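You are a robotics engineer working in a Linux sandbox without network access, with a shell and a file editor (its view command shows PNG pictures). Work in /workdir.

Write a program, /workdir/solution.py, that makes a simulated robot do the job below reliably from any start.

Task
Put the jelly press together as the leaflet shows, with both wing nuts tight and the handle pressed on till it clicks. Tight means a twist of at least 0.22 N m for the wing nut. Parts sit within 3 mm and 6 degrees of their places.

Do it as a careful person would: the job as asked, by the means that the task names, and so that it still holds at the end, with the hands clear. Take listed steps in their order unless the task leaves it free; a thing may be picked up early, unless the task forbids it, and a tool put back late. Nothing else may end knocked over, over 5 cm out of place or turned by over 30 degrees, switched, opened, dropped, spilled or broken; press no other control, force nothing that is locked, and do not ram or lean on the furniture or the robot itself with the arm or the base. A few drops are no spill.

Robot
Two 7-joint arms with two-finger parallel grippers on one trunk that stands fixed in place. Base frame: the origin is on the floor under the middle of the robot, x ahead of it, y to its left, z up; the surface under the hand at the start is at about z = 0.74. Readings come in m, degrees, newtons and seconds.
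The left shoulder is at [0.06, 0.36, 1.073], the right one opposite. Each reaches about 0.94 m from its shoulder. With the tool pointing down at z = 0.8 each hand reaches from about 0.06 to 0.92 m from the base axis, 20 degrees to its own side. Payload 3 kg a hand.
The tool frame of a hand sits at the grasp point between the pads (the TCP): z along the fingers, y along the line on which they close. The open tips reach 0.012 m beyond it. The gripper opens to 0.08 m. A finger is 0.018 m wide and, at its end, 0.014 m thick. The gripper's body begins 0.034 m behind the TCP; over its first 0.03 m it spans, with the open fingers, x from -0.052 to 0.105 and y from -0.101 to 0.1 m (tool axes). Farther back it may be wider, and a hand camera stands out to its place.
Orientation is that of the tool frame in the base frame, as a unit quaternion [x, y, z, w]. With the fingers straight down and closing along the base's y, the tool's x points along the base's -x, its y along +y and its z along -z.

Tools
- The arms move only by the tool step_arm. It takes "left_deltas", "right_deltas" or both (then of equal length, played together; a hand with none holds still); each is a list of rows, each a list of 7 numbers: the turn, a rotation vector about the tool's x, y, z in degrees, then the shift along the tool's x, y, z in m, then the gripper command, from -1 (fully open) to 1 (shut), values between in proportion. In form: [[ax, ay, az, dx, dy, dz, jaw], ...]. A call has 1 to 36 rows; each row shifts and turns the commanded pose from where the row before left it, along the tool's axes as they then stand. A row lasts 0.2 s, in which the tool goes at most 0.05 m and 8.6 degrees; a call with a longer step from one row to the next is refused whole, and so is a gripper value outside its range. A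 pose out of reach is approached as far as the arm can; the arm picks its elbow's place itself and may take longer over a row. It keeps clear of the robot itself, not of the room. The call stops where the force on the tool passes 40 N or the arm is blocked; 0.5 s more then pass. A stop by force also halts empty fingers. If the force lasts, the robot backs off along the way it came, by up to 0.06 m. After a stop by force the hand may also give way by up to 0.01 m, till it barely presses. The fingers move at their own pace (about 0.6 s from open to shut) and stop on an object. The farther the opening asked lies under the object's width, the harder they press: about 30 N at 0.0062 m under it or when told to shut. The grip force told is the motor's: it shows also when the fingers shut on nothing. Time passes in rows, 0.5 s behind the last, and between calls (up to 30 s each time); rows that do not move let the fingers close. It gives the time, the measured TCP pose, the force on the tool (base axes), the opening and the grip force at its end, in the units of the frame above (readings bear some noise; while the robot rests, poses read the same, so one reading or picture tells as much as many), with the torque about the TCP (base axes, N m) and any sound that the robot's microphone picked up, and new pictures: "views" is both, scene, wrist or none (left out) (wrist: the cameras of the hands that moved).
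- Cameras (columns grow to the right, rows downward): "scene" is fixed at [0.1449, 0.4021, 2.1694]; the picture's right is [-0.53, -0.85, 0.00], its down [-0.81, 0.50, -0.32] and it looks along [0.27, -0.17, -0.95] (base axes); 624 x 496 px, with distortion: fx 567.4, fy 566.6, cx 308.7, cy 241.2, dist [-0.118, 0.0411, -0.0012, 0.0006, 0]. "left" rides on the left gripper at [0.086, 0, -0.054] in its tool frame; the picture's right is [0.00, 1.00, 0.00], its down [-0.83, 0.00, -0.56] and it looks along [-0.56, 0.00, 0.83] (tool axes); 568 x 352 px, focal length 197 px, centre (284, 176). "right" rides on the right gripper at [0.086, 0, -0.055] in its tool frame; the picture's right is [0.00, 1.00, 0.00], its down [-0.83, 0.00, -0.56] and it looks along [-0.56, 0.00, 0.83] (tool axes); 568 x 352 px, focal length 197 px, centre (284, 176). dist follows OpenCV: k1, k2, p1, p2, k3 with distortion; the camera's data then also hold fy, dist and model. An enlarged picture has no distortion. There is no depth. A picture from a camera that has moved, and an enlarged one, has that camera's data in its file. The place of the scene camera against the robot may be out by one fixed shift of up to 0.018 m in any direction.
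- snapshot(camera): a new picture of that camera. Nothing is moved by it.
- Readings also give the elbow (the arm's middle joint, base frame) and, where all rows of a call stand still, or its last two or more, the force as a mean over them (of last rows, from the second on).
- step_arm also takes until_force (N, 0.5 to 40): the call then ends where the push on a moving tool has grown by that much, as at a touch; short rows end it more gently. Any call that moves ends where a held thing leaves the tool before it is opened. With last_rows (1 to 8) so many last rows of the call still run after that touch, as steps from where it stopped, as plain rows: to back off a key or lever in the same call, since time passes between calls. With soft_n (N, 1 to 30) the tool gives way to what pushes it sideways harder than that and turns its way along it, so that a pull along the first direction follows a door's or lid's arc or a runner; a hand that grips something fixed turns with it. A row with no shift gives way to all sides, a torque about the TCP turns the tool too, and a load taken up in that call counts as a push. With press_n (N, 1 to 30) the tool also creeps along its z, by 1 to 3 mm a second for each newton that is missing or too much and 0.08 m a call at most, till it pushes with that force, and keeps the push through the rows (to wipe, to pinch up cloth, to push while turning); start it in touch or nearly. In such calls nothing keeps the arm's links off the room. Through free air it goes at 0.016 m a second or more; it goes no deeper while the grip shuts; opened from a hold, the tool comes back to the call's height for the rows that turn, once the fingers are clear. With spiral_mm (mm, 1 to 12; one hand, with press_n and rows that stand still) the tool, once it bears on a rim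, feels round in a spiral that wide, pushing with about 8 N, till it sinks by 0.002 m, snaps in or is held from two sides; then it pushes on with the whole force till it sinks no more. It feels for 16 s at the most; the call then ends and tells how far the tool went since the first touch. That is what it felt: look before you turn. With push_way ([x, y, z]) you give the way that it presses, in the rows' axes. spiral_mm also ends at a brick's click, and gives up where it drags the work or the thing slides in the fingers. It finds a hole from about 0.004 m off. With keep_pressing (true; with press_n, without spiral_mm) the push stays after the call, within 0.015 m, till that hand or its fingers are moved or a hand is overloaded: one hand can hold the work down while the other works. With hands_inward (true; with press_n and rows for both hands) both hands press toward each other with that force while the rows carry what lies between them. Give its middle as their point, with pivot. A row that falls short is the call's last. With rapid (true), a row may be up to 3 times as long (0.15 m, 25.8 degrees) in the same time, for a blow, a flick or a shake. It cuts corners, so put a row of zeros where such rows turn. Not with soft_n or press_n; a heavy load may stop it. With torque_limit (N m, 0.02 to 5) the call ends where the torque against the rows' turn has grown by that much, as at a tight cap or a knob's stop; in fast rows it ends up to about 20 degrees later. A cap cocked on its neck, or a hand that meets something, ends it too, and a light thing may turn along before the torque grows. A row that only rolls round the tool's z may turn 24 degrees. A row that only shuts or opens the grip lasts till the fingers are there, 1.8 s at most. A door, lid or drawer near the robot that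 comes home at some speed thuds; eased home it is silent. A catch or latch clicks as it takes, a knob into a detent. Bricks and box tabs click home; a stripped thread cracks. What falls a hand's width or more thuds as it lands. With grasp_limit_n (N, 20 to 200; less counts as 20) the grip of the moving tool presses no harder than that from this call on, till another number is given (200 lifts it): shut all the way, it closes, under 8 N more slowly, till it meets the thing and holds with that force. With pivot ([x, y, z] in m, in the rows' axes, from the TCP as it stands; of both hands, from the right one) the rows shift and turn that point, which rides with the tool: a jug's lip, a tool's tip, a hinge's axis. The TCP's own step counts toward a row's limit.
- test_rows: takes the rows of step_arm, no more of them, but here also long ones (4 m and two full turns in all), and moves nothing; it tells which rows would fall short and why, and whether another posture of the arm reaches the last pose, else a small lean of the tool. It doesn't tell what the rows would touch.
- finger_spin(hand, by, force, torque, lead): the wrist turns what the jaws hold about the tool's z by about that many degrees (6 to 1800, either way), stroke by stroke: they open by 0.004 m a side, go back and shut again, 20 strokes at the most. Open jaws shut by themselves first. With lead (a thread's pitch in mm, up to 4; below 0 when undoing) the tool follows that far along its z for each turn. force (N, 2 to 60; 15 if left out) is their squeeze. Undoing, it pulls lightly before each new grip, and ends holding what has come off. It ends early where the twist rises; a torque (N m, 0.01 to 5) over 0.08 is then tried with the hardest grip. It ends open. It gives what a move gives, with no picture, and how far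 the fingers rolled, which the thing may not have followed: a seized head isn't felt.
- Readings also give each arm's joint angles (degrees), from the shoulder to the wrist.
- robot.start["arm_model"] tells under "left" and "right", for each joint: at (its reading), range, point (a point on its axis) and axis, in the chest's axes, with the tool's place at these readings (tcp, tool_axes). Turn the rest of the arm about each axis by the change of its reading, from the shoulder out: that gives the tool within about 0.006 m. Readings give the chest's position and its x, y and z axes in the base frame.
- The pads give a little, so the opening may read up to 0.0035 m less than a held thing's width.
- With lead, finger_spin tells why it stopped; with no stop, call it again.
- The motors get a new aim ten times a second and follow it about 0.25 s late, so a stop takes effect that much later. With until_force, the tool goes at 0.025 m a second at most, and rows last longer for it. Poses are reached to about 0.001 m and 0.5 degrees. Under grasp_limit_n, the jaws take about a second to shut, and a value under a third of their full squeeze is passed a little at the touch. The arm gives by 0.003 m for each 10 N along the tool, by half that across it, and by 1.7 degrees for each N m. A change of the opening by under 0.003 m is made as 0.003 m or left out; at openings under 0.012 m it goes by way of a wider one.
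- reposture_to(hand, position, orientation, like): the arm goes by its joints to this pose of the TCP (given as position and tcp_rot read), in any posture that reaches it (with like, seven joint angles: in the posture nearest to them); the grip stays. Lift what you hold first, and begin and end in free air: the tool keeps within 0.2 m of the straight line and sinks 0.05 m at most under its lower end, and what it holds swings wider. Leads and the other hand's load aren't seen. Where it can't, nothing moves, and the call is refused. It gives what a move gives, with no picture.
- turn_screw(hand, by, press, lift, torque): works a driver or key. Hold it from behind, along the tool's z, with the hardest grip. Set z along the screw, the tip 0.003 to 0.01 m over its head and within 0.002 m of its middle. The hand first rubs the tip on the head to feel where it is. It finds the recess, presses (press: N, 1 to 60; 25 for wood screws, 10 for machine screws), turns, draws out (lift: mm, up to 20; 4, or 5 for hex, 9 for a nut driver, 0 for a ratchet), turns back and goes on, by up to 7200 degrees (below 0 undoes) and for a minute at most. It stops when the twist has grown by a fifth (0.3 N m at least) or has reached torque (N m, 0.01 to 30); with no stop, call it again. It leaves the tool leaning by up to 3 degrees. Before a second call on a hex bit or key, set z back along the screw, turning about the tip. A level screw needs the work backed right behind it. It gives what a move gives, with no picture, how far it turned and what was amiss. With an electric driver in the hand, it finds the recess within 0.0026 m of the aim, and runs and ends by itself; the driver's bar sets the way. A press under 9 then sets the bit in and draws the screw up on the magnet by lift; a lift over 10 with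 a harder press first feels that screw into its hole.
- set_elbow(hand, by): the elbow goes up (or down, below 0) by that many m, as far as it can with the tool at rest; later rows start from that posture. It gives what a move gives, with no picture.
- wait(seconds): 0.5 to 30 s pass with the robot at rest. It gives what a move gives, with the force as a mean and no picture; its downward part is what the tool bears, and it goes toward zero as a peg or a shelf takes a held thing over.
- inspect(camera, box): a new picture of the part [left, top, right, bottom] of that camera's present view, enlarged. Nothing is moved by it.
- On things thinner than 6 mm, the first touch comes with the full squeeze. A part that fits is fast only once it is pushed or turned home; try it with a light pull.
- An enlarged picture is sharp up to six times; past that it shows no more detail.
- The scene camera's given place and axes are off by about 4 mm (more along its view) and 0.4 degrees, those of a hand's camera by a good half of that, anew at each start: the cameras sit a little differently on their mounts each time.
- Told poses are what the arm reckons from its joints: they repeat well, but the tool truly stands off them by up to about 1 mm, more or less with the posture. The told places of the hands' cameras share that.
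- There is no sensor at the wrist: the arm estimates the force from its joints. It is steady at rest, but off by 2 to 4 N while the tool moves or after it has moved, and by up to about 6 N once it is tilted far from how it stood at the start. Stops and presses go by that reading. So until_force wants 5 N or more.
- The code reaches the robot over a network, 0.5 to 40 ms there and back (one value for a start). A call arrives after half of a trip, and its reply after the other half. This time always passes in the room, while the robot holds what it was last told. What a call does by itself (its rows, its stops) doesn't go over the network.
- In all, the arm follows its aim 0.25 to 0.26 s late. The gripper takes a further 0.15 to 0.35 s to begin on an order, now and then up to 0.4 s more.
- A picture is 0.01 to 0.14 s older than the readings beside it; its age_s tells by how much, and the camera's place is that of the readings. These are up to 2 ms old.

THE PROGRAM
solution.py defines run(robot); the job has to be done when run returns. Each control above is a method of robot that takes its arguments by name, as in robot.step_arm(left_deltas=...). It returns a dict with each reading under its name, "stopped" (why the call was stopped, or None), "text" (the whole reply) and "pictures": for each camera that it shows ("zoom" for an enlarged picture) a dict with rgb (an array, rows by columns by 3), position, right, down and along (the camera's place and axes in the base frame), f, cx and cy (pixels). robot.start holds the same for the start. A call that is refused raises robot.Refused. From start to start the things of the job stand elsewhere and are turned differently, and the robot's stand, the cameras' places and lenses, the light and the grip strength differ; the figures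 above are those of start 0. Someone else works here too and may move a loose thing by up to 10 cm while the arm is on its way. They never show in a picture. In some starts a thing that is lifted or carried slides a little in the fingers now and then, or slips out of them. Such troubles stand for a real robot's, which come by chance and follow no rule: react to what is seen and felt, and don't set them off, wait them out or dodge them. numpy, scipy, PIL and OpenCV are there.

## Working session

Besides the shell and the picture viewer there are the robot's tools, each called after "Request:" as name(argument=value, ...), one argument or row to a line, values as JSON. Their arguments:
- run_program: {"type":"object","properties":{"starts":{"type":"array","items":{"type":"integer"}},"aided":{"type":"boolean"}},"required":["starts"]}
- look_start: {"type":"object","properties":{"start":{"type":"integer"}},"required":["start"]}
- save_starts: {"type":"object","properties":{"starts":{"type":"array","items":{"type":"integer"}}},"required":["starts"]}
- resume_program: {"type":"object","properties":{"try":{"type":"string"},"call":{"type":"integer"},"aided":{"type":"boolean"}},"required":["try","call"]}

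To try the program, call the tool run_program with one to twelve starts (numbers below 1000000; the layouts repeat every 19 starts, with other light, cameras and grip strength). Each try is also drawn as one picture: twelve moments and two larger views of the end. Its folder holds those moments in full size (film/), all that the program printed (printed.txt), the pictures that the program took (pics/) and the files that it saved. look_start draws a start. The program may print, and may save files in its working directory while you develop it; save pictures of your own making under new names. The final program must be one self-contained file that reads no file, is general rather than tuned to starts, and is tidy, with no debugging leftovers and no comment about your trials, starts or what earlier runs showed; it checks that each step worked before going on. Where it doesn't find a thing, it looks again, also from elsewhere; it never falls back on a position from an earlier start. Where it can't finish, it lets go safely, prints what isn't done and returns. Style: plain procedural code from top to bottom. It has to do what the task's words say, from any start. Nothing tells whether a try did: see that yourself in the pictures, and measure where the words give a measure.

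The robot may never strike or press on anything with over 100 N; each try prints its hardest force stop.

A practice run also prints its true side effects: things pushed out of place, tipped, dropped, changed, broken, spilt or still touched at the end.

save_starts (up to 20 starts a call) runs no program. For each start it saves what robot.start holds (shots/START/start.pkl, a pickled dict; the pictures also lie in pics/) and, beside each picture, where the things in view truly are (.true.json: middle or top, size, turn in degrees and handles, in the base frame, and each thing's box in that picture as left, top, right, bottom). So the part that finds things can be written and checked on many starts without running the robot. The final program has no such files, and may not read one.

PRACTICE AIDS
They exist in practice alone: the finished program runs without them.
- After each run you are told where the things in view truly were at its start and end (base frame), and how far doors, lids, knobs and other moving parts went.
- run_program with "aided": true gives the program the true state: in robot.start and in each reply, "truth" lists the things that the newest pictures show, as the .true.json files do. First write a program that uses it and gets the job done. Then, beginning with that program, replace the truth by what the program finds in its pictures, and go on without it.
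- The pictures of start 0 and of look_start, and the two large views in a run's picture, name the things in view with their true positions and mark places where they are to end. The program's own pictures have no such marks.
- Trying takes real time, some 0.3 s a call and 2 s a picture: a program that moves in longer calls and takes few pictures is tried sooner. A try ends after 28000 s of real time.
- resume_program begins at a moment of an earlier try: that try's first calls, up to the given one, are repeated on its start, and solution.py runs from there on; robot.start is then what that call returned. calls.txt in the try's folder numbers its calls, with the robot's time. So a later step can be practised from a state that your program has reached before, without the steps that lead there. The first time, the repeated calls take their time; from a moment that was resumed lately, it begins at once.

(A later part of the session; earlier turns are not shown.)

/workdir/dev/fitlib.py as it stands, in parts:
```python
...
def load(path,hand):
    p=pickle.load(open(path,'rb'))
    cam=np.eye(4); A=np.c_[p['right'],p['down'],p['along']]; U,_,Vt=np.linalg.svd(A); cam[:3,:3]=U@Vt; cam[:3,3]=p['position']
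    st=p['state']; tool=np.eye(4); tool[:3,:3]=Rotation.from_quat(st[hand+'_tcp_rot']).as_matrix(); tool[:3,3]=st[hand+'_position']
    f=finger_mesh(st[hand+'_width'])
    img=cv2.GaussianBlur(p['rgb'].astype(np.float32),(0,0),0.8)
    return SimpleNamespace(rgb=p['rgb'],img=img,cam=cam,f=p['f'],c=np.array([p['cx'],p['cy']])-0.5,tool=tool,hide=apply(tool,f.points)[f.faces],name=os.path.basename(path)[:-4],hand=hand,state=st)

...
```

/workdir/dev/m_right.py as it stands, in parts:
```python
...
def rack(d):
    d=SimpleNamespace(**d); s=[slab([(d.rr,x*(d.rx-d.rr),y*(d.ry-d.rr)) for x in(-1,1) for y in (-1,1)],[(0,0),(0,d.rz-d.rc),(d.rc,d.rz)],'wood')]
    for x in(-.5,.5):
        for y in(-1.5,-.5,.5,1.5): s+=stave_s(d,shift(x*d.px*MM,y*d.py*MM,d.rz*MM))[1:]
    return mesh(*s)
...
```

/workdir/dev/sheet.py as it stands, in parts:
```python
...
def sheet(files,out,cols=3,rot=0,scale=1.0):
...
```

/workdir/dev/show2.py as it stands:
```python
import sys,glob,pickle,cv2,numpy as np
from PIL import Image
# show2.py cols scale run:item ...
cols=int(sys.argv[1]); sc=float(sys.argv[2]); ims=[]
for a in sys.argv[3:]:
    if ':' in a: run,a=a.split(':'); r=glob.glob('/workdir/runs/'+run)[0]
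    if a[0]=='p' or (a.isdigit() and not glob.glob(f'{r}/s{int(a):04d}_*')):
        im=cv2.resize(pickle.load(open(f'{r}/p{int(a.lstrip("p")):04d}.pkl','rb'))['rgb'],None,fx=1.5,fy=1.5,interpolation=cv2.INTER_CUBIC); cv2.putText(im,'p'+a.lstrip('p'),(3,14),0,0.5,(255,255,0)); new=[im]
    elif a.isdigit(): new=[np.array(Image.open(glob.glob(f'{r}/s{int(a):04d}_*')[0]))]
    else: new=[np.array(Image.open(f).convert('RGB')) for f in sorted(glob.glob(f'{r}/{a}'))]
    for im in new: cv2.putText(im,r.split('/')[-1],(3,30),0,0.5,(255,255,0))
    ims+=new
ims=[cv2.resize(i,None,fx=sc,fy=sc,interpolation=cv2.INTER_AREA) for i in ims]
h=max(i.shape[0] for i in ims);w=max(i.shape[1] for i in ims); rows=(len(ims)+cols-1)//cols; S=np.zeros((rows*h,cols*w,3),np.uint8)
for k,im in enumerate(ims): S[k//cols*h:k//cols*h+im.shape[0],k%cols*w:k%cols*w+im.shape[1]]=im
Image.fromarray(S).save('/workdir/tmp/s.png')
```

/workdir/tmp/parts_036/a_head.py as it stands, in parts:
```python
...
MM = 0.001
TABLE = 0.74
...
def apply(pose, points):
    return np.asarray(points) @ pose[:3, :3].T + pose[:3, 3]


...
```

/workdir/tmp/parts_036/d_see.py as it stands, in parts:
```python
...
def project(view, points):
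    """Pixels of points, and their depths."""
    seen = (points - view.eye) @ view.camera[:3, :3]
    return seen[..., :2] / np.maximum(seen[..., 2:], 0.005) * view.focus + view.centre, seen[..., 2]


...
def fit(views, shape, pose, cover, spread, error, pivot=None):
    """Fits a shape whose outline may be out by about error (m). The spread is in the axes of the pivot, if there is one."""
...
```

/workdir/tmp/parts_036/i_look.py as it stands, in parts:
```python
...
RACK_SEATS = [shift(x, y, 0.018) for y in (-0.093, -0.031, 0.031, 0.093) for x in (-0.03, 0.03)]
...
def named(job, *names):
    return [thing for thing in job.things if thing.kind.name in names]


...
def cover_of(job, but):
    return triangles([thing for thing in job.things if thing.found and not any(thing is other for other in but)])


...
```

Request:
run_program(
  starts=[0,3,4,5,6,7,8,9,10,11,12,13],
  aided=true,
)

```text
start 0: the program ran to its end; ended at 470 s after 299 calls; force stops 0; side effects: press stave3 on the floor; picture: runs/038_start0/film.png
truly, at the start (base frame, m): press base middle [0.729, 0.16, 0.852], turned -89.0 degrees; juice cup middle [0.495, 0.428, 0.763], turned 120.0 degrees; juice pan middle [0.759, 0.42, 0.752], turned -174.0 degrees; oak stave middle [0.475, -0.057, 0.794], turned 2.0 degrees; oak stave middle [0.478, -0.119, 0.794], turned 2.0 degrees; oak stave middle [0.48, -0.181, 0.794], turned 2.0 degrees; oak stave middle [0.482, -0.243, 0.794], turned 2.0 degrees; oak stave middle [0.535, -0.055, 0.794], turned 2.0 degrees; oak stave middle [0.538, -0.117, 0.794], turned 2.0 degrees; oak stave middle [0.54, -0.179, 0.794], turned 2.0 degrees; oak stave middle [0.542, -0.241, 0.794], turned 2.0 degrees; basket hoop middle [0.72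, -0.066, 0.748], turned -105.0 degrees; press ram middle [0.511, 0.549, 0.788], turned 83.0 degrees; cross beam middle [0.7, -0.316, 0.793], turned -41.0 degrees; wing nut middle [0.859, 0.561, 0.749], turned -10.0 degrees; wing nut middle [0.667, -0.177, 0.749], turned 37.0 degrees
truly, at the end (base frame, m): press base middle [0.729, 0.16, 0.852], turned -89.0 degrees; juice cup middle [0.611, 0.272, 0.763], turned 91.0 degrees; juice pan middle [0.759, 0.419, 0.752], turned -174.0 degrees; oak stave middle [0.536, 0.011, 0.747], turned -30.0 degrees; oak stave middle [0.591, -0.087, 0.755], turned 2.0 degrees; oak stave middle [0.509, -0.203, 0.786], turned -25.0 degrees; oak stave middle [0.195, -0.185, 0.032], turned -42.0 degrees; oak stave middle [0.535, -0.055, 0.794], turned 3.0 degrees; oak stave middle [0.538, -0.117, 0.794], turned 2.0 degrees; oak stave middle [0.597, -0.174, 0.754], turned -176.0 degrees; oak stave middle [0.547, -0.241, 0.795], turned 1.0 degrees; basket hoop middle [0.713, -0.059, 0.748], turned -101.0 degrees; press ram middle [0.536, 0.552, 0.788], turned 85.0 degrees; cross beam middle [0.668, -0.35, 0.768], turned -50.0 degrees; wing nut middle [0.833, 0.476, 0.749], turned 112.0 degrees; wing nut middle [0.662, -0.19, 0.749], turned 18.0 degrees

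start 3: the program ran to its end; ended at 424 s after 280 calls; force stops 1, the hardest at 40 N; side effects: none; picture: runs/038_start3/film.png
truly, at the start (base frame, m): press base middle [0.614, 0.0, 0.852], turned -92.0 degrees; juice cup middle [0.51, 0.267, 0.763], turned -128.0 degrees; juice pan middle [0.671, 0.234, 0.752], turned -90.0 degrees; oak stave middle [0.426, -0.218, 0.794], turned -1.0 degrees; oak stave middle [0.425, -0.28, 0.794], turned -1.0 degrees; oak stave middle [0.424, -0.342, 0.794], turned -1.0 degrees; oak stave middle [0.423, -0.404, 0.794], turned -1.0 degrees; oak stave middle [0.486, -0.219, 0.794], turned -1.0 degrees; oak stave middle [0.485, -0.281, 0.794], turned -1.0 degrees; oak stave middle [0.484, -0.343, 0.794], turned -1.0 degrees; oak stave middle [0.483, -0.405, 0.794], turned -1.0 degrees; basket hoop middle [0.64, -0.206, 0.748], turned -93.0 degrees; press ram middle [0.657, 0.432, 0.788], turned 97.0 degrees; cross beam middle [0.633, -0.488, 0.781], turned 9.0 degrees; wing nut middle [0.606, 0.504, 0.749], turned -1.0 degrees; wing nut middle [0.795, -0.061, 0.749], turned -95.0 degrees
truly, at the end (base frame, m): press base middle [0.614, 0.0, 0.852], turned -92.0 degrees; juice cup middle [0.49, 0.266, 0.763], turned -124.0 degrees; juice pan middle [0.671, 0.234, 0.752], turned -90.0 degrees; oak stave middle [0.426, -0.218, 0.794], turned -1.0 degrees; oak stave middle [0.425, -0.28, 0.794], turned -1.0 degrees; oak stave middle [0.424, -0.342, 0.794], turned -1.0 degrees; oak stave middle [0.46, -0.386, 0.805], turned 7.0 degrees; oak stave middle [0.546, -0.184, 0.747], turned -122.0 degrees; oak stave middle [0.485, -0.281, 0.794], turned -1.0 degrees; oak stave middle [0.484, -0.389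, 0.772], turned -1.0 degrees; oak stave middle [0.533, -0.441, 0.747], turned 57.0 degrees; basket hoop middle [0.723, -0.232, 0.748], turned -92.0 degrees; press ram middle [0.715, 0.405, 0.788], turned 34.0 degrees; cross beam middle [0.631, -0.485, 0.781], turned 13.0 degrees; wing nut middle [0.57, 0.52, 0.749], turned 165.0 degrees; wing nut middle [0.742, 0.089, 0.749], turned 43.0 degrees

start 4: the program ran to its end; ended at 451 s after 296 calls; force stops 0; side effects: press stave0 on the floor; press stave2 on the floor; picture: runs/038_start4/film.png
truly, at the start (base frame, m): press base middle [0.565, 0.08, 0.852], turned -88.0 degrees; juice cup middle [0.522, 0.301, 0.763], turned -55.0 degrees; juice pan middle [0.7, 0.348, 0.752], turned 156.0 degrees; oak stave middle [0.439, -0.137, 0.794], turned 6.0 degrees; oak stave middle [0.445, -0.198, 0.794], turned 6.0 degrees; oak stave middle [0.451, -0.26, 0.794], turned 6.0 degrees; oak stave middle [0.457, -0.322, 0.794], turned 6.0 degrees; oak stave middle [0.499, -0.131, 0.794], turned 6.0 degrees; oak stave middle [0.505, -0.193, 0.794], turned 6.0 degrees; oak stave middle [0.511, -0.254, 0.794], turned 6.0 degrees; oak stave middle [0.516, -0.316, 0.794], turned 6.0 degrees; basket hoop middle [0.634, -0.131, 0.748], turned -95.0 degrees; press ram middle [0.508, 0.579, 0.788], turned -77.0 degrees; cross beam middle [0.858, -0.291, 0.757], turned 117.0 degrees; wing nut middle [0.507, 0.494, 0.749], turned -146.0 degrees; wing nut middle [0.628, -0.43, 0.749], turned 125.0 degrees
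truly, at the end (base frame, m): press base middle [0.565, 0.08, 0.852], turned -88.0 degrees; juice cup middle [0.515, 0.298, 0.763], turned -56.0 degrees; juice pan middle [0.7, 0.348, 0.752], turned 156.0 degrees; oak stave middle [0.22, 0.146, 0.014], turned 45.0 degrees; oak stave middle [0.375, -0.196, 0.747], turned 170.0 degrees; oak stave middle [0.344, -0.044, 0.007], turned -82.0 degrees; oak stave middle [0.457, -0.322, 0.794], turned 6.0 degrees; oak stave middle [0.545, -0.097, 0.747], turned 100.0 degrees; oak stave middle [0.505, -0.193, 0.794], turned 6.0 degrees; oak stave middle [0.511, -0.254, 0.794], turned 6.0 degrees; oak stave middle [0.516, -0.306, 0.797], turned 6.0 degrees; basket hoop middle [0.636, -0.133, 0.748], turned -91.0 degrees; press ram middle [0.565, 0.571, 0.788], turned -81.0 degrees; cross beam middle [0.862, -0.292, 0.757], turned 116.0 degrees; wing nut middle [0.461, 0.443, 0.749], turned -33.0 degrees; wing nut middle [0.565, -0.49, 0.749], turned 133.0 degrees

start 5: the program crashed; ended at 137 s after 70 calls; force stops 0; side effects: none; picture: runs/038_start5/film.png
truly, at the start (base frame, m): press base middle [0.562, 0.144, 0.852], turned -84.0 degrees; juice cup middle [0.761, 0.242, 0.763], turned 160.0 degrees; juice pan middle [0.685, 0.434, 0.752], turned -88.0 degrees; oak stave middle [0.469, -0.051, 0.794], turned 0.0 degrees; oak stave middle [0.47, -0.113, 0.794], turned 0.0 degrees; oak stave middle [0.47, -0.175, 0.794], turned 0.0 degrees; oak stave middle [0.47, -0.237, 0.794], turned 0.0 degrees; oak stave middle [0.529, -0.051, 0.794], turned 0.0 degrees; oak stave middle [0.53, -0.113, 0.794], turned 0.0 degrees; oak stave middle [0.53, -0.175, 0.794], turned 0.0 degrees;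 oak stave middle [0.53, -0.237, 0.794], turned 0.0 degrees; basket hoop middle [0.64, -0.108, 0.748], turned 173.0 degrees; press ram middle [0.432, 0.354, 0.788], turned -91.0 degrees; cross beam middle [0.518, -0.35, 0.781], turned -177.0 degrees; wing nut middle [0.836, 0.558, 0.749], turned 24.0 degrees; wing nut middle [0.772, -0.024, 0.749], turned 143.0 degrees
truly, at the end (base frame, m): press base middle [0.562, 0.144, 0.852], turned -84.0 degrees; juice cup middle [0.761, 0.242, 0.763], turned 160.0 degrees; juice pan middle [0.685, 0.434, 0.752], turned -88.0 degrees; oak stave middle [0.469, -0.051, 0.794], turned 0.0 degrees; oak stave middle [0.47, -0.113, 0.794], turned 0.0 degrees; oak stave middle [0.47, -0.175, 0.794], turned 0.0 degrees; oak stave middle [0.47, -0.237, 0.794], turned 0.0 degrees; oak stave middle [0.529, -0.051, 0.794], turned 0.0 degrees; oak stave middle [0.53, -0.113, 0.794], turned 0.0 degrees; oak stave middle [0.53, -0.175, 0.794], turned 0.0 degrees; oak stave middle [0.53, -0.237, 0.794], turned 0.0 degrees; basket hoop middle [0.64, -0.108, 0.748], turned 173.0 degrees; press ram middle [0.432, 0.354, 0.788], turned -91.0 degrees; cross beam middle [0.518, -0.35, 0.781], turned -177.0 degrees; wing nut middle [0.908, 0.528, 0.751], turned -147.0 degrees; wing nut middle [0.772, -0.024, 0.749], turned 143.0 degrees
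Traceback (most recent call last):
  File "solution.py", line 1887, in run
    arm = carry.arm
          ^^^^^^^^^
AttributeError: 'types.SimpleNamespace' object has no attribute 'arm'

start 6: the program crashed; ended at 114 s after 56 calls; force stops 0; side effects: none; picture: runs/038_start6/film.png
truly, at the start (base frame, m): press base middle [0.571, 0.089, 0.852], turned -95.0 degrees; juice cup middle [0.409, 0.3, 0.763], turned 64.0 degrees; juice pan middle [0.58, 0.343, 0.752], turned -107.0 degrees; oak stave middle [0.385, -0.12, 0.794], turned 1.0 degrees; oak stave middle [0.386, -0.182, 0.794], turned 1.0 degrees; oak stave middle [0.386, -0.244, 0.794], turned 1.0 degrees; oak stave middle [0.387, -0.306, 0.794], turned 1.0 degrees; oak stave middle [0.445, -0.119, 0.794], turned 1.0 degrees; oak stave middle [0.446, -0.181, 0.794], turned 1.0 degrees; oak stave middle [0.446, -0.243, 0.794], turned 1.0 degrees; oak stave middle [0.447, -0.305, 0.794], turned 1.0 degrees; basket hoop middle [0.562, -0.12, 0.748], turned -81.0 degrees; press ram middle [0.555, 0.526, 0.788], turned -163.0 degrees; cross beam middle [0.845, -0.169, 0.786], turned -3.0 degrees; wing nut middle [0.726, 0.413, 0.749], turned 10.0 degrees; wing nut middle [0.599, -0.274, 0.749], turned -51.0 degrees
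truly, at the end (base frame, m): press base middle [0.571, 0.089, 0.852], turned -95.0 degrees; juice cup middle [0.409, 0.3, 0.763], turned 64.0 degrees; juice pan middle [0.58, 0.343, 0.752], turned -107.0 degrees; oak stave middle [0.385, -0.12, 0.794], turned 1.0 degrees; oak stave middle [0.386, -0.182, 0.794], turned 1.0 degrees; oak stave middle [0.386, -0.244, 0.794], turned 1.0 degrees; oak stave middle [0.387, -0.306, 0.794], turned 1.0 degrees; oak stave middle [0.445, -0.119, 0.794], turned 1.0 degrees; oak stave middle [0.446, -0.181, 0.794], turned 1.0 degrees; oak stave middle [0.446, -0.243, 0.794], turned 1.0 degrees; oak stave middle [0.447, -0.305, 0.794], turned 1.0 degrees; basket hoop middle [0.562, -0.12, 0.748], turned -81.0 degrees; press ram middle [0.555, 0.526, 0.788], turned -163.0 degrees; cross beam middle [0.845, -0.169, 0.786], turned -3.0 degrees; wing nut middle [0.726, 0.413, 0.749], turned 10.0 degrees; wing nut middle [0.549, -0.236, 0.749], turned -78.0 degrees
Traceback (most recent call last):
  File "solution.py", line 1887, in run
    arm = carry.arm
          ^^^^^^^^^
AttributeError: 'types.SimpleNamespace' object has no attribute 'arm'

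start 7: the program ran to its end; ended at 477 s after 293 calls; force stops 0; side effects: press nut0 on the floor; picture: runs/038_start7/film.png
truly, at the start (base frame, m): press base middle [0.53, 0.136, 0.852], turned 86.0 degrees; juice cup middle [0.455, 0.327, 0.763], turned 155.0 degrees; juice pan middle [0.662, 0.428, 0.752], turned -67.0 degrees; oak stave middle [0.443, -0.057, 0.794], turned 0.0 degrees; oak stave middle [0.443, -0.119, 0.794], turned 0.0 degrees; oak stave middle [0.443, -0.181, 0.794], turned 0.0 degrees; oak stave middle [0.443, -0.243, 0.794], turned 0.0 degrees; oak stave middle [0.503, -0.057, 0.794], turned 0.0 degrees; oak stave middle [0.503, -0.119, 0.794], turned 0.0 degrees; oak stave middle [0.503, -0.181, 0.794], turned 0.0 degrees; oak stave middle [0.503, -0.243, 0.794], turned 0.0 degrees; basket hoop middle [0.62, -0.074, 0.748], turned -79.0 degrees; press ram middle [0.697, 0.601, 0.788], turned 89.0 degrees; cross beam middle [0.655, -0.186, 0.781], turned -1.0 degrees; wing nut middle [0.422, 0.466, 0.749], turned -113.0 degrees; wing nut middle [0.687, -0.342, 0.749], turned 178.0 degrees
truly, at the end (base frame, m): press base middle [0.53, 0.136, 0.852], turned 86.0 degrees; juice cup middle [0.59, 0.274, 0.763], turned -89.0 degrees; juice pan middle [0.662, 0.428, 0.752], turned -67.0 degrees; oak stave middle [0.462, -0.111, 0.772], turned 12.0 degrees; oak stave middle [0.443, -0.119, 0.794], turned 0.0 degrees; oak stave middle [0.511, -0.163, 0.765], turned 21.0 degrees; oak stave middle [0.441, -0.192, 0.772], turned 12.0 degrees; oak stave middle [0.495, -0.053, 0.796], turned 0.0 degrees; oak stave middle [0.503, -0.119, 0.794], turned 0.0 degrees; oak stave middle [0.602, -0.164, 0.747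], turned -162.0 degrees; oak stave middle [0.546, -0.065, 0.754], turned -176.0 degrees; basket hoop middle [0.614, -0.08, 0.748], turned -80.0 degrees; press ram middle [0.709, 0.645, 0.788], turned 91.0 degrees; cross beam middle [0.659, -0.245, 0.76], turned 4.0 degrees; wing nut middle [0.348, 1.238, 0.009], turned -111.0 degrees; wing nut middle [0.671, -0.403, 0.749], turned 167.0 degrees

start 8: the program ran to its end; ended at 454 s after 296 calls; force stops 0; side effects: none; picture: runs/038_start8/film.png
truly, at the start (base frame, m): press base middle [0.566, 0.077, 0.852], turned 104.0 degrees; juice cup middle [0.731, 0.298, 0.763], turned 170.0 degrees; juice pan middle [0.567, 0.337, 0.752], turned 176.0 degrees; oak stave middle [0.456, -0.193, 0.794], turned -1.0 degrees; oak stave middle [0.455, -0.255, 0.794], turned -1.0 degrees; oak stave middle [0.454, -0.317, 0.794], turned -1.0 degrees; oak stave middle [0.453, -0.379, 0.794], turned -1.0 degrees; oak stave middle [0.516, -0.194, 0.794], turned -1.0 degrees; oak stave middle [0.515, -0.256, 0.794], turned -1.0 degrees; oak stave middle [0.514, -0.318, 0.794], turned -1.0 degrees; oak stave middle [0.513, -0.38, 0.794], turned -1.0 degrees; basket hoop middle [0.676, -0.142, 0.748], turned -94.0 degrees; press ram middle [0.49, 0.515, 0.788], turned -15.0 degrees; cross beam middle [0.804, -0.434, 0.757], turned -161.0 degrees; wing nut middle [0.614, 0.54, 0.749], turned 7.0 degrees; wing nut middle [0.794, -0.074, 0.749], turned -69.0 degrees
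truly, at the end (base frame, m): press base middle [0.566, 0.077, 0.852], turned 104.0 degrees; juice cup middle [0.719, 0.297, 0.763], turned 171.0 degrees; juice pan middle [0.567, 0.337, 0.752], turned 176.0 degrees; oak stave middle [0.476, -0.014, 0.747], turned 156.0 degrees; oak stave middle [0.455, -0.255, 0.794], turned -1.0 degrees; oak stave middle [0.444, -0.317, 0.805], turned 1.0 degrees; oak stave middle [0.401, -0.38, 0.755], turned 180.0 degrees; oak stave middle [0.524, -0.106, 0.754], turned -4.0 degrees; oak stave middle [0.516, -0.202, 0.772], turned -1.0 degrees; oak stave middle [0.514, -0.318, 0.794], turned -1.0 degrees; oak stave middle [0.513, -0.38, 0.794], turned -1.0 degrees; basket hoop middle [0.677, -0.145, 0.748], turned -92.0 degrees; press ram middle [0.455, 0.607, 0.766], turned 135.0 degrees; cross beam middle [0.811, -0.481, 0.757], turned -158.0 degrees; wing nut middle [0.627, 0.578, 0.749], turned 12.0 degrees; wing nut middle [0.829, -0.115, 0.749], turned 143.0 degrees

start 9: the program ran to its end; ended at 444 s after 285 calls; force stops 0; side effects: press stave3 is still touched; picture: runs/038_start9/film.png
truly, at the start (base frame, m): press base middle [0.593, 0.11, 0.852], turned -90.0 degrees; juice cup middle [0.544, 0.458, 0.763], turned -93.0 degrees; juice pan middle [0.641, 0.322, 0.752], turned -89.0 degrees; oak stave middle [0.471, -0.135, 0.794], turned -10.0 degrees; oak stave middle [0.461, -0.196, 0.794], turned -10.0 degrees; oak stave middle [0.45, -0.257, 0.794], turned -10.0 degrees; oak stave middle [0.44, -0.318, 0.794], turned -10.0 degrees; oak stave middle [0.53, -0.145, 0.794], turned -10.0 degrees; oak stave middle [0.52, -0.206, 0.794], turned -10.0 degrees; oak stave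 middle [0.509, -0.267, 0.794], turned -10.0 degrees; oak stave middle [0.499, -0.328, 0.794], turned -10.0 degrees; basket hoop middle [0.65, -0.121, 0.748], turned 165.0 degrees; press ram middle [0.48, 0.347, 0.788], turned 121.0 degrees; cross beam middle [0.738, -0.43, 0.786], turned -130.0 degrees; wing nut middle [0.627, 0.459, 0.749], turned 164.0 degrees; wing nut middle [0.67, -0.238, 0.749], turned -114.0 degrees
truly, at the end (base frame, m): press base middle [0.593, 0.11, 0.852], turned -90.0 degrees; juice cup middle [0.543, 0.448, 0.763], turned -89.0 degrees; juice pan middle [0.641, 0.322, 0.752], turned -89.0 degrees; oak stave middle [0.469, -0.153, 0.797], turned -9.0 degrees; oak stave middle [0.46, -0.198, 0.795], turned -10.0 degrees; oak stave middle [0.45, -0.257, 0.794], turned -10.0 degrees; oak stave middle [-0.037, -0.105, 0.154], turned 51.0 degrees; oak stave middle [0.598, -0.159, 0.747], turned -35.0 degrees; oak stave middle [0.52, -0.206, 0.794], turned -10.0 degrees; oak stave middle [0.469, -0.281, 0.772], turned -88.0 degrees; oak stave middle [0.499, -0.328, 0.794], turned -10.0 degrees; basket hoop middle [0.631, 0.01, 0.785], turned 147.0 degrees; press ram middle [0.606, 0.37, 0.776], turned 43.0 degrees; cross beam middle [0.783, -0.454, 0.757], turned -135.0 degrees; wing nut middle [0.632, 0.456, 0.749], turned 163.0 degrees; wing nut middle [0.696, -0.25, 0.751], turned 173.0 degrees

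start 10: the program ran to its end; ended at 439 s after 294 calls; force stops 0; side effects: none; picture: runs/038_start10/film.png
truly, at the start (base frame, m): press base middle [0.541, 0.05, 0.852], turned -80.0 degrees; juice cup middle [0.377, 0.344, 0.763], turned 8.0 degrees; juice pan middle [0.55, 0.326, 0.752], turned -173.0 degrees; oak stave middle [0.37, -0.142, 0.794], turned -1.0 degrees; oak stave middle [0.369, -0.204, 0.794], turned -1.0 degrees; oak stave middle [0.368, -0.266, 0.794], turned -1.0 degrees; oak stave middle [0.368, -0.328, 0.794], turned -1.0 degrees; oak stave middle [0.43, -0.143, 0.794], turned -1.0 degrees; oak stave middle [0.429, -0.205, 0.794], turned -1.0 degrees; oak stave middle [0.428, -0.267, 0.794], turned -1.0 degrees; oak stave middle [0.428, -0.329, 0.794], turned -1.0 degrees; basket hoop middle [0.537, -0.189, 0.748], turned -114.0 degrees; press ram middle [0.627, 0.515, 0.788], turned 42.0 degrees; cross beam middle [0.53, -0.501, 0.757], turned -161.0 degrees; wing nut middle [0.378, 0.26, 0.749], turned -99.0 degrees; wing nut middle [0.526, -0.301, 0.749], turned -56.0 degrees
truly, at the end (base frame, m): press base middle [0.541, 0.05, 0.852], turned -80.0 degrees; juice cup middle [0.395, 0.341, 0.763], turned 10.0 degrees; juice pan middle [0.551, 0.326, 0.752], turned -173.0 degrees; oak stave middle [0.392, -0.046, 0.754], turned 46.0 degrees; oak stave middle [0.369, -0.204, 0.794], turned -1.0 degrees; oak stave middle [0.368, -0.266, 0.794], turned -1.0 degrees; oak stave middle [0.368, -0.328, 0.794], turned -1.0 degrees; oak stave middle [0.468, -0.087, 0.747], turned -36.0 degrees; oak stave middle [0.516, -0.183, 0.754], turned -25.0 degrees; oak stave middle [0.428, -0.267, 0.794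], turned -1.0 degrees; oak stave middle [0.467, -0.228, 0.755], turned 8.0 degrees; basket hoop middle [0.533, -0.187, 0.748], turned -115.0 degrees; press ram middle [0.65, 0.449, 0.788], turned 42.0 degrees; cross beam middle [0.572, -0.515, 0.757], turned -166.0 degrees; wing nut middle [0.458, 0.212, 0.749], turned -1.0 degrees; wing nut middle [0.563, -0.279, 0.751], turned -26.0 degrees

start 11: the program ran to its end; ended at 467 s after 302 calls; force stops 0; side effects: none; picture: runs/038_start11/film.png
truly, at the start (base frame, m): press base middle [0.572, 0.166, 0.852], turned -179.0 degrees; juice cup middle [0.595, 0.48, 0.763], turned 80.0 degrees; juice pan middle [0.771, 0.415, 0.752], turned 86.0 degrees; oak stave middle [0.515, -0.001, 0.794], turned 4.0 degrees; oak stave middle [0.519, -0.063, 0.794], turned 4.0 degrees; oak stave middle [0.523, -0.125, 0.794], turned 4.0 degrees; oak stave middle [0.527, -0.187, 0.794], turned 4.0 degrees; oak stave middle [0.575, 0.003, 0.794], turned 4.0 degrees; oak stave middle [0.579, -0.059, 0.794], turned 4.0 degrees; oak stave middle [0.583, -0.121, 0.794], turned 4.0 degrees; oak stave middle [0.587, -0.183, 0.794], turned 4.0 degrees; basket hoop middle [0.711, -0.092, 0.748], turned -169.0 degrees; press ram middle [0.502, 0.381, 0.788], turned 98.0 degrees; cross beam middle [0.623, -0.201, 0.757], turned 17.0 degrees; wing nut middle [0.459, 0.483, 0.749], turned -27.0 degrees; wing nut middle [0.65, -0.389, 0.749], turned -8.0 degrees
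truly, at the end (base frame, m): press base middle [0.572, 0.166, 0.852], turned -179.0 degrees; juice cup middle [0.587, 0.471, 0.763], turned 91.0 degrees; juice pan middle [0.771, 0.415, 0.752], turned 86.0 degrees; oak stave middle [0.519, -0.025, 0.796], turned 10.0 degrees; oak stave middle [0.519, -0.072, 0.797], turned 4.0 degrees; oak stave middle [0.523, -0.125, 0.794], turned 4.0 degrees; oak stave middle [0.523, -0.244, 0.765], turned -8.0 degrees; oak stave middle [0.608, 0.044, 0.757], turned -86.0 degrees; oak stave middle [0.578, -0.059, 0.794], turned 4.0 degrees; oak stave middle [0.491, 0.061, 0.747], turned 91.0 degrees; oak stave middle [0.551, -0.257, 0.754], turned -34.0 degrees; basket hoop middle [0.702, -0.091, 0.748], turned -169.0 degrees; press ram middle [0.534, 0.38, 0.788], turned 96.0 degrees; cross beam middle [0.623, -0.181, 0.764], turned 57.0 degrees; wing nut middle [0.398, 0.458, 0.751], turned 158.0 degrees; wing nut middle [0.656, -0.396, 0.749], turned 7.0 degrees

start 12: the program ran to its end; ended at 489 s after 308 calls; force stops 0; side effects: press nut1 is still touched; picture: runs/038_start12/film.png
truly, at the start (base frame, m): press base middle [0.593, 0.152, 0.852], turned -175.0 degrees; juice cup middle [0.398, 0.105, 0.763], turned -114.0 degrees; juice pan middle [0.548, 0.408, 0.752], turned 84.0 degrees; oak stave middle [0.325, -0.065, 0.794], turned 6.0 degrees; oak stave middle [0.331, -0.127, 0.794], turned 6.0 degrees; oak stave middle [0.338, -0.188, 0.794], turned 6.0 degrees; oak stave middle [0.345, -0.25, 0.794], turned 6.0 degrees; oak stave middle [0.384, -0.059, 0.794], turned 6.0 degrees; oak stave middle [0.391, -0.12, 0.794], turned 6.0 degrees; oak stave middle [0.398,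 -0.182, 0.794], turned 6.0 degrees; oak stave middle [0.405, -0.244, 0.794], turned 6.0 degrees; basket hoop middle [0.528, -0.143, 0.748], turned -108.0 degrees; press ram middle [0.627, 0.598, 0.788], turned 56.0 degrees; cross beam middle [0.658, -0.361, 0.782], turned 145.0 degrees; wing nut middle [0.385, 0.251, 0.749], turned 169.0 degrees; wing nut middle [0.318, 0.157, 0.749], turned -55.0 degrees
truly, at the end (base frame, m): press base middle [0.593, 0.152, 0.852], turned -175.0 degrees; juice cup middle [0.435, 0.07, 0.767], turned -136.0 degrees; juice pan middle [0.548, 0.408, 0.752], turned 84.0 degrees; oak stave middle [0.325, -0.065, 0.794], turned 6.0 degrees; oak stave middle [0.331, -0.127, 0.794], turned 8.0 degrees; oak stave middle [0.331, -0.19, 0.795], turned 6.0 degrees; oak stave middle [0.345, -0.25, 0.794], turned 6.0 degrees; oak stave middle [0.37, -0.106, 0.772], turned -24.0 degrees; oak stave middle [0.391, -0.12, 0.794], turned 4.0 degrees; oak stave middle [0.368, -0.185, 0.789], turned 6.0 degrees; oak stave middle [0.581, -0.225, 0.75], turned 97.0 degrees; basket hoop middle [0.53, -0.146, 0.748], turned -108.0 degrees; press ram middle [0.636, 0.69, 0.788], turned 60.0 degrees; cross beam middle [0.647, -0.378, 0.781], turned 152.0 degrees; wing nut middle [0.522, 0.244, 0.749], turned -100.0 degrees; wing nut middle [0.075, 0.064, 0.153], turned -87.0 degrees

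start 13: the program ran to its end; ended at 451 s after 291 calls; force stops 0; side effects: none; picture: runs/038_start13/film.png
truly, at the start (base frame, m): press base middle [0.59, 0.085, 0.852], turned -92.0 degrees; juice cup middle [0.4, 0.401, 0.763], turned -88.0 degrees; juice pan middle [0.566, 0.335, 0.752], turned 166.0 degrees; oak stave middle [0.337, -0.002, 0.794], turned -5.0 degrees; oak stave middle [0.332, -0.064, 0.794], turned -5.0 degrees; oak stave middle [0.326, -0.126, 0.794], turned -5.0 degrees; oak stave middle [0.321, -0.188, 0.794], turned -5.0 degrees; oak stave middle [0.397, -0.008, 0.794], turned -5.0 degrees; oak stave middle [0.391, -0.069, 0.794], turned -5.0 degrees; oak stave middle [0.386, -0.131, 0.794], turned -5.0 degrees; oak stave middle [0.381, -0.193, 0.794], turned -5.0 degrees; basket hoop middle [0.523, -0.115, 0.748], turned -90.0 degrees; cross beam middle [0.433, -0.405, 0.781], turned -178.0 degrees; wing nut middle [0.584, 0.589, 0.749], turned -15.0 degrees; wing nut middle [0.466, -0.214, 0.749], turned -108.0 degrees; press handle middle [0.67, -0.192, 0.754], turned -145.0 degrees
truly, at the end (base frame, m): press base middle [0.59, 0.085, 0.852], turned -92.0 degrees; juice cup middle [0.392, 0.393, 0.763], turned -86.0 degrees; juice pan middle [0.566, 0.335, 0.752], turned 166.0 degrees; oak stave middle [0.287, -0.037, 0.747], turned -76.0 degrees; oak stave middle [0.196, -0.091, 0.06], turned 87.0 degrees; oak stave middle [0.326, -0.126, 0.794], turned -5.0 degrees; oak stave middle [0.322, -0.178, 0.797], turned -5.0 degrees; oak stave middle [0.397, -0.008, 0.794], turned -5.0 degrees; oak stave middle [0.391, -0.069, 0.794], turned -5.0 degrees; oak stave middle [0.387, -0.131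, 0.794], turned -5.0 degrees; oak stave middle [0.38, -0.193, 0.794], turned -5.0 degrees; basket hoop middle [0.53, -0.116, 0.748], turned -93.0 degrees; press ram middle [0.288, 0.608, 0.788], turned -74.0 degrees; cross beam middle [0.513, -0.428, 0.757], turned -166.0 degrees; wing nut middle [0.603, 0.589, 0.751], turned -21.0 degrees; wing nut middle [0.468, -0.163, 0.749], turned -21.0 degrees
```

```bash
cd /workdir; python dev/show2.py 5 0.45 "038_start0:s*dropped_stave*" "038_start3:s*dropped_stave*" "038_start4:s*dropped_stave*" "038_start7:s*dropped_stave*" "038_start8:s*dropped_stave*"; grep -h "SETBACK" runs/038_*/log.txt | grep -v slipped | cut -c6- | sort | uniq -c
```

```text
      2 SETBACK no plan
      1 SETBACK the fingers don't get down to the hoop
      2 SETBACK the fingers don't get down to the stave
      1 SETBACK the fingers missed the handle
      1 SETBACK the ram isn't between the fingers
```

View /workdir/tmp/s.png

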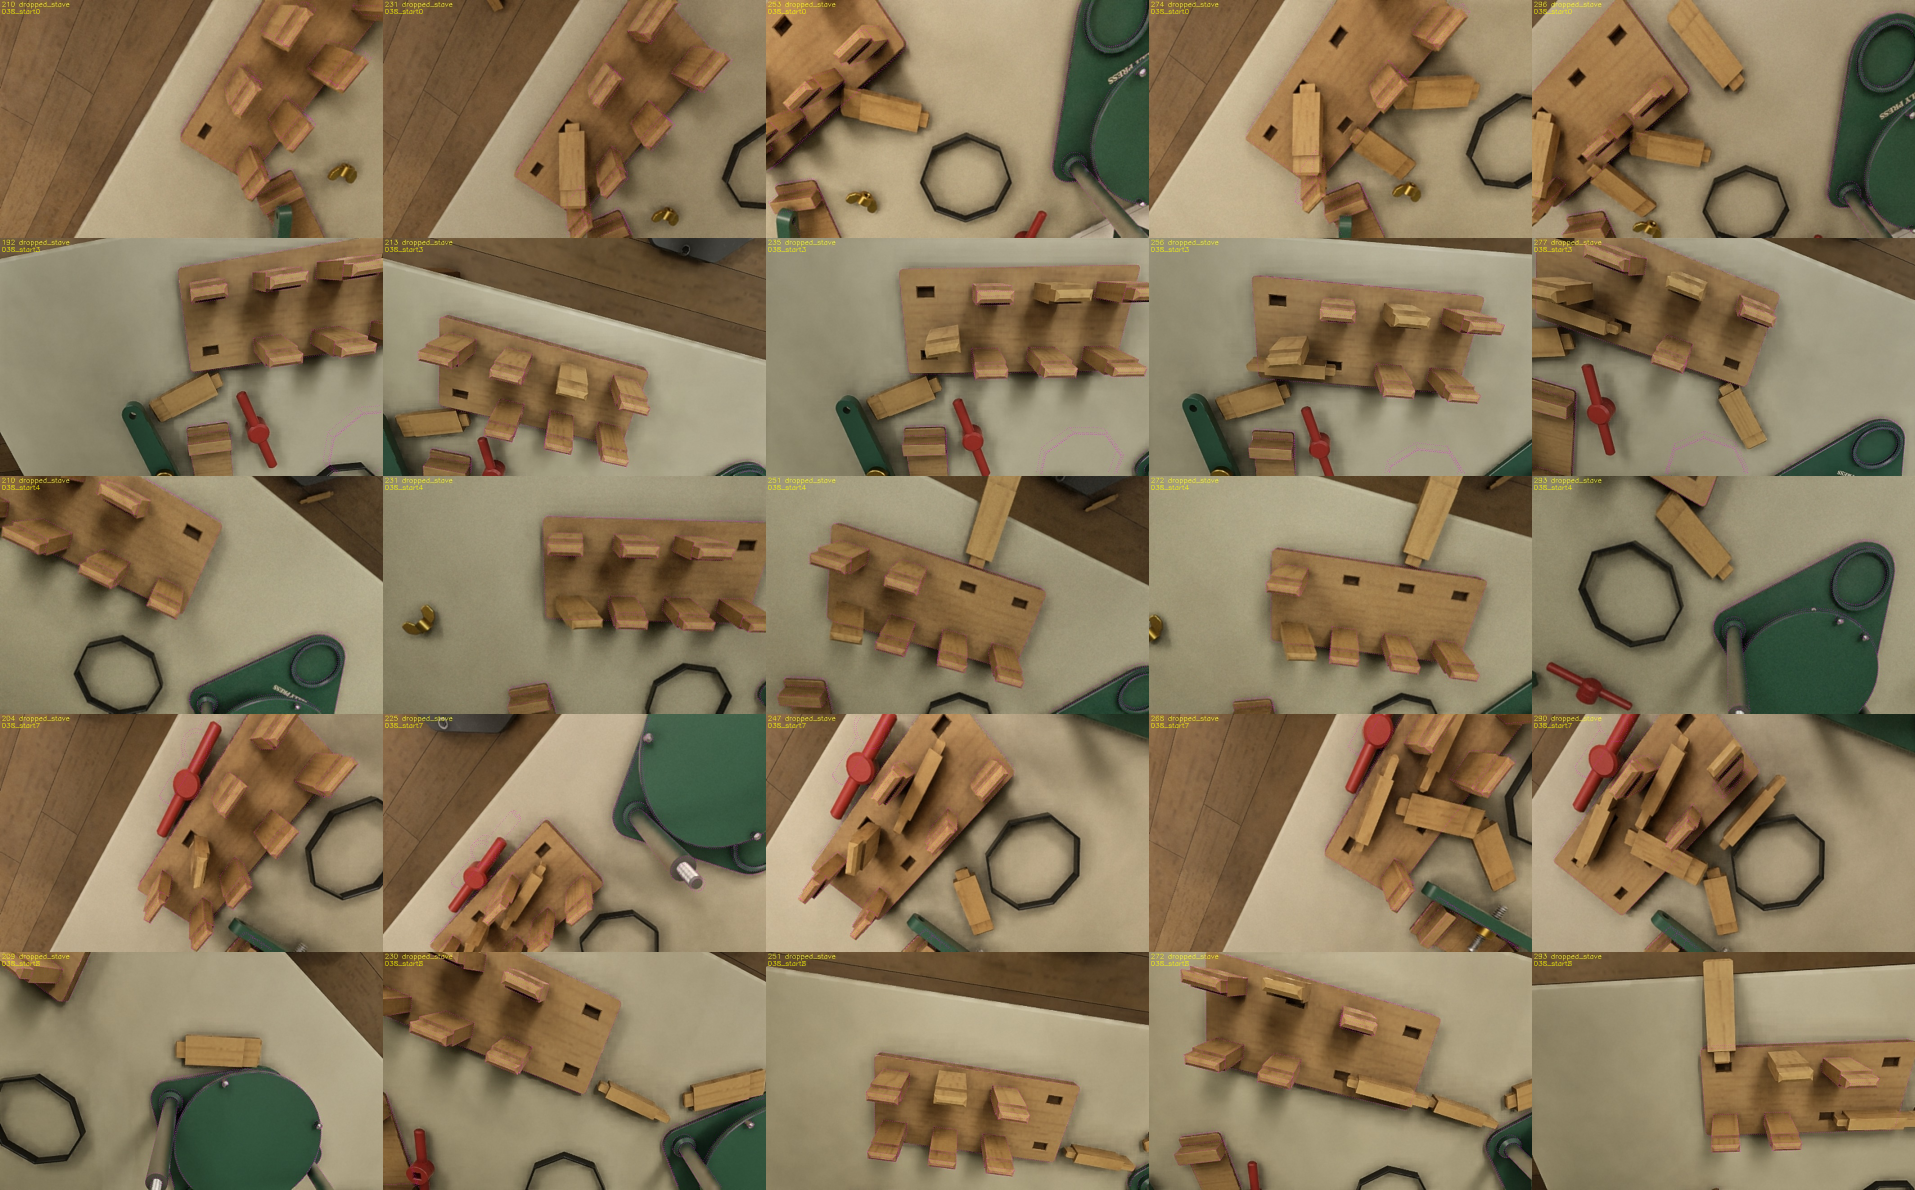

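```bash
cd /workdir; python dev/show2.py 6 0.37 $(for s in 0 3 4 5 6 7 8 9 10 11 12 13; do echo "038_start$s:s*dropped_handle*"; done) $(for s in 0 3 4 7 8 9 10 11 12 13; do echo "038_start$s:s*dropped_beam*"; done) "038_start9:s*dropped_hoop*" "038_start9:s*dropped_ram*" "038_start8:s*dropped_ram*" "038_start12:s*dropped_cup*" "038_start0:s*dropped_cup*" "038_start7:s*dropped_cup*" "038_start12:s*dropped_nut*" ; grep -h "DROP" runs/038_*/log.txt | awk '{print $3,$4}' | sort | uniq -c | tr '\n' ';'
```

```text
      1 DROPPED ;      7 beam early;      3 beam late;      8 cup early;      2 cup late;      8 handle early;      2 handle late;      8 hoop early;      1 hoop late;     17 nut early;      4 nut late;      8 ram early;      1 ram late;     35 stave early;     13 stave late;
```

View /workdir/tmp/s.png

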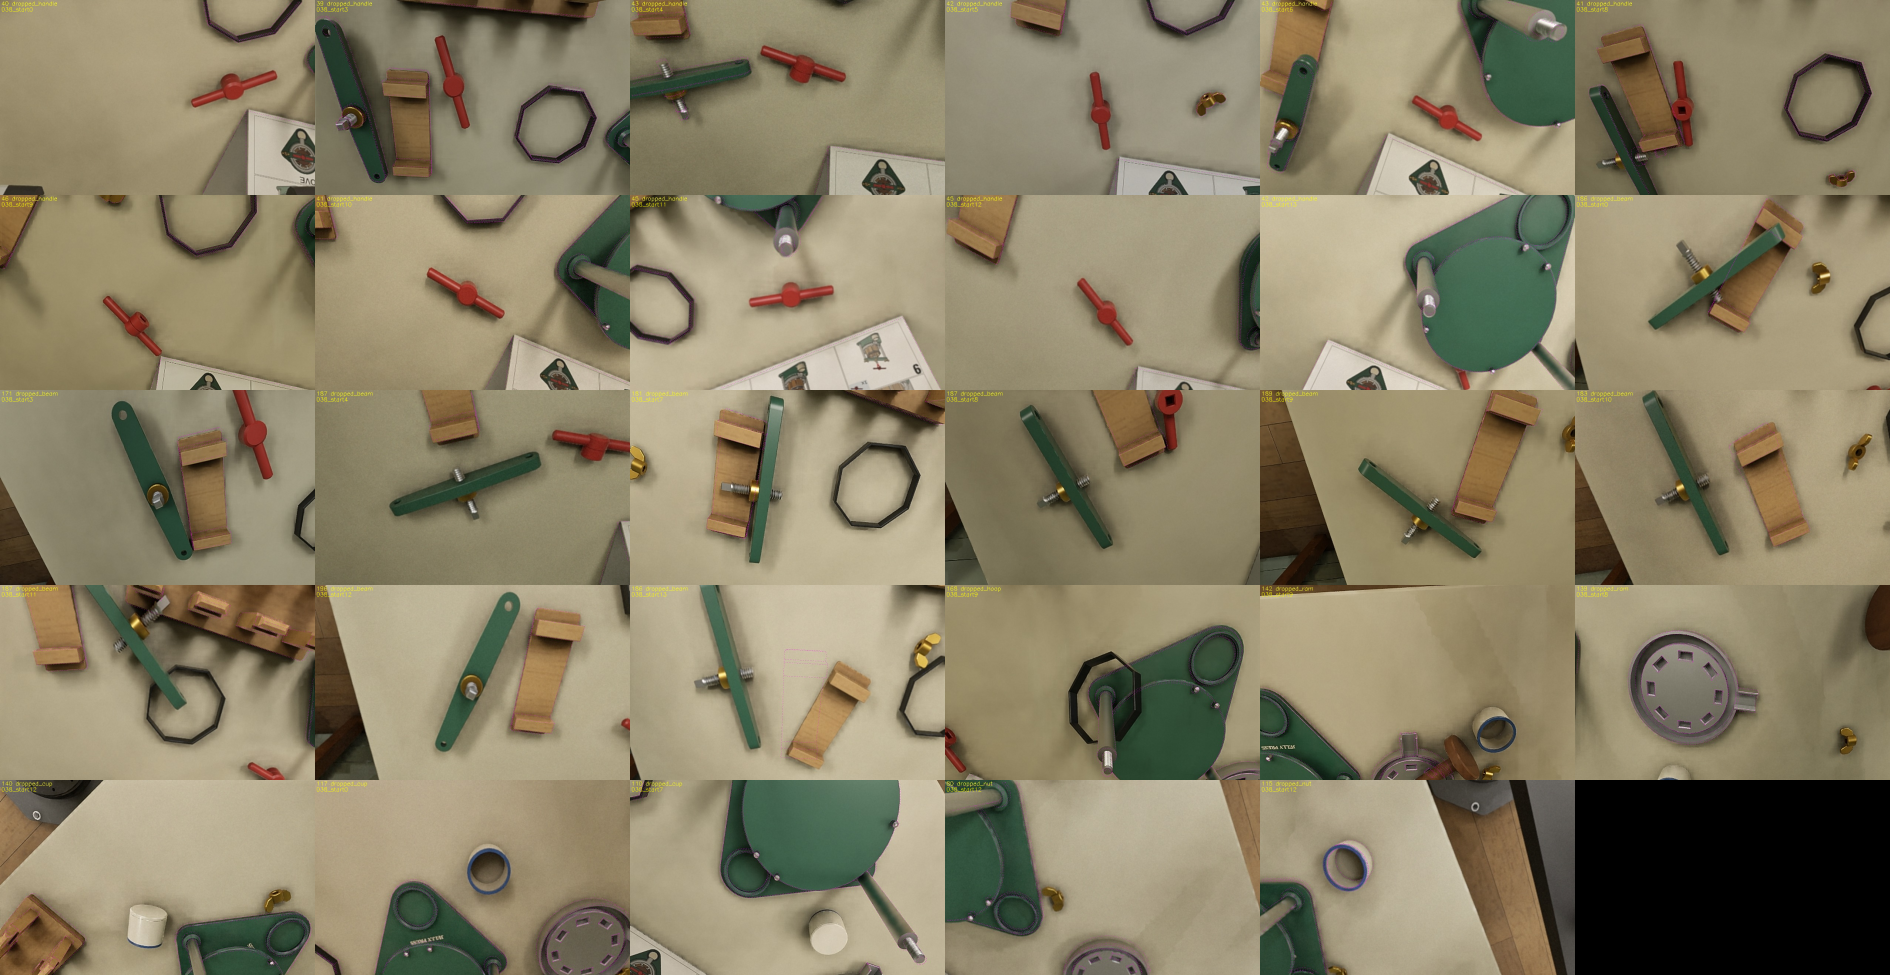

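```bash
cd /workdir; cat > dev/t40.py <<'E'
exec(open('lib.py').read())
def cases(pattern='038_*'):
    for r in sorted(glob.glob('/workdir/runs/'+pattern), key=lambda r:int(r.split('start')[1])):
        for l in open(r+'/log.txt'):
            if ' HUNT ' in l:
                w=l.split(); yield r,int(w[0]),w[2],[int(x) for x in w[3:6]],np.array([float(w[6]),float(w[7]),TABLE])
if __name__=='__main__':
    r,c,name,nums,spot=[x for x in cases('038_start8') if x[2]=='stave'][2]
    v,job=loadp(f'{r}/p{nums[1]:04d}.pkl'); rack=named(job,'rack')[0]
    print(v.focus, v.eye, pickle.load(open(f'{r}/t{c:04d}.pkl','rb'))[:4])
    P,s=fit([v],rack.shape,rack.pose,cover_of(job,[rack]),[.003,.003,.0005,.1,.1,1],.002); print(s)
    # top-down view of the rack's top, 0.1 mm a pixel round a hole
    ims=[]
    for seat in RACK_SEATS:
        g=np.mgrid[-15:15:0.1,-15:15:0.1].reshape(2,-1).T*MM
        px=project(v,apply(P@seat,np.c_[g,np.zeros(len(g))]))[0].reshape(300,300,2).astype(np.float32)
        im=cv2.remap(v.rgb,px,None,cv2.INTER_CUBIC); cv2.rectangle(im,(150-85,150-45),(150+85,150+45),(255,0,255)); ims.append(im)
    sheet(ims,4)
E
cd dev; python t40.py
```

```text
458.2 [ 0.35978026 -0.32007472  1.12357122] [{'name': 'press base', 'centre': [0.566, 0.077, 0.852], 'size': [0.24, 0.239, 0.224], 'yaw': 104.0, 'tilt': 0, 'foot_top_z': [0.74, 0.964]}, {'name': 'juice cup', 'centre': [0.719, 0.297, 0.763], 'size': [0.054, 0.054, 0.046], 'yaw': 171.0, 'tilt': 0, 'foot_top_z': [0.74, 0.786]}, {'name': 'juice pan', 'centre': [0.567, 0.337, 0.752], 'size': [0.15, 0.177, 0.024], 'yaw': 176.0, 'tilt': 0, 'foot_top_z': [0.74, 0.764]}, {'name': 'oak stave', 'centre': [0.476, -0.014, 0.747], 'size': [0.014, 0.029, 0.095], 'yaw': 156.0, 'tilt': 90, 'foot_top_z': [0.74, 0.754]}]
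0.9873949579831933
```

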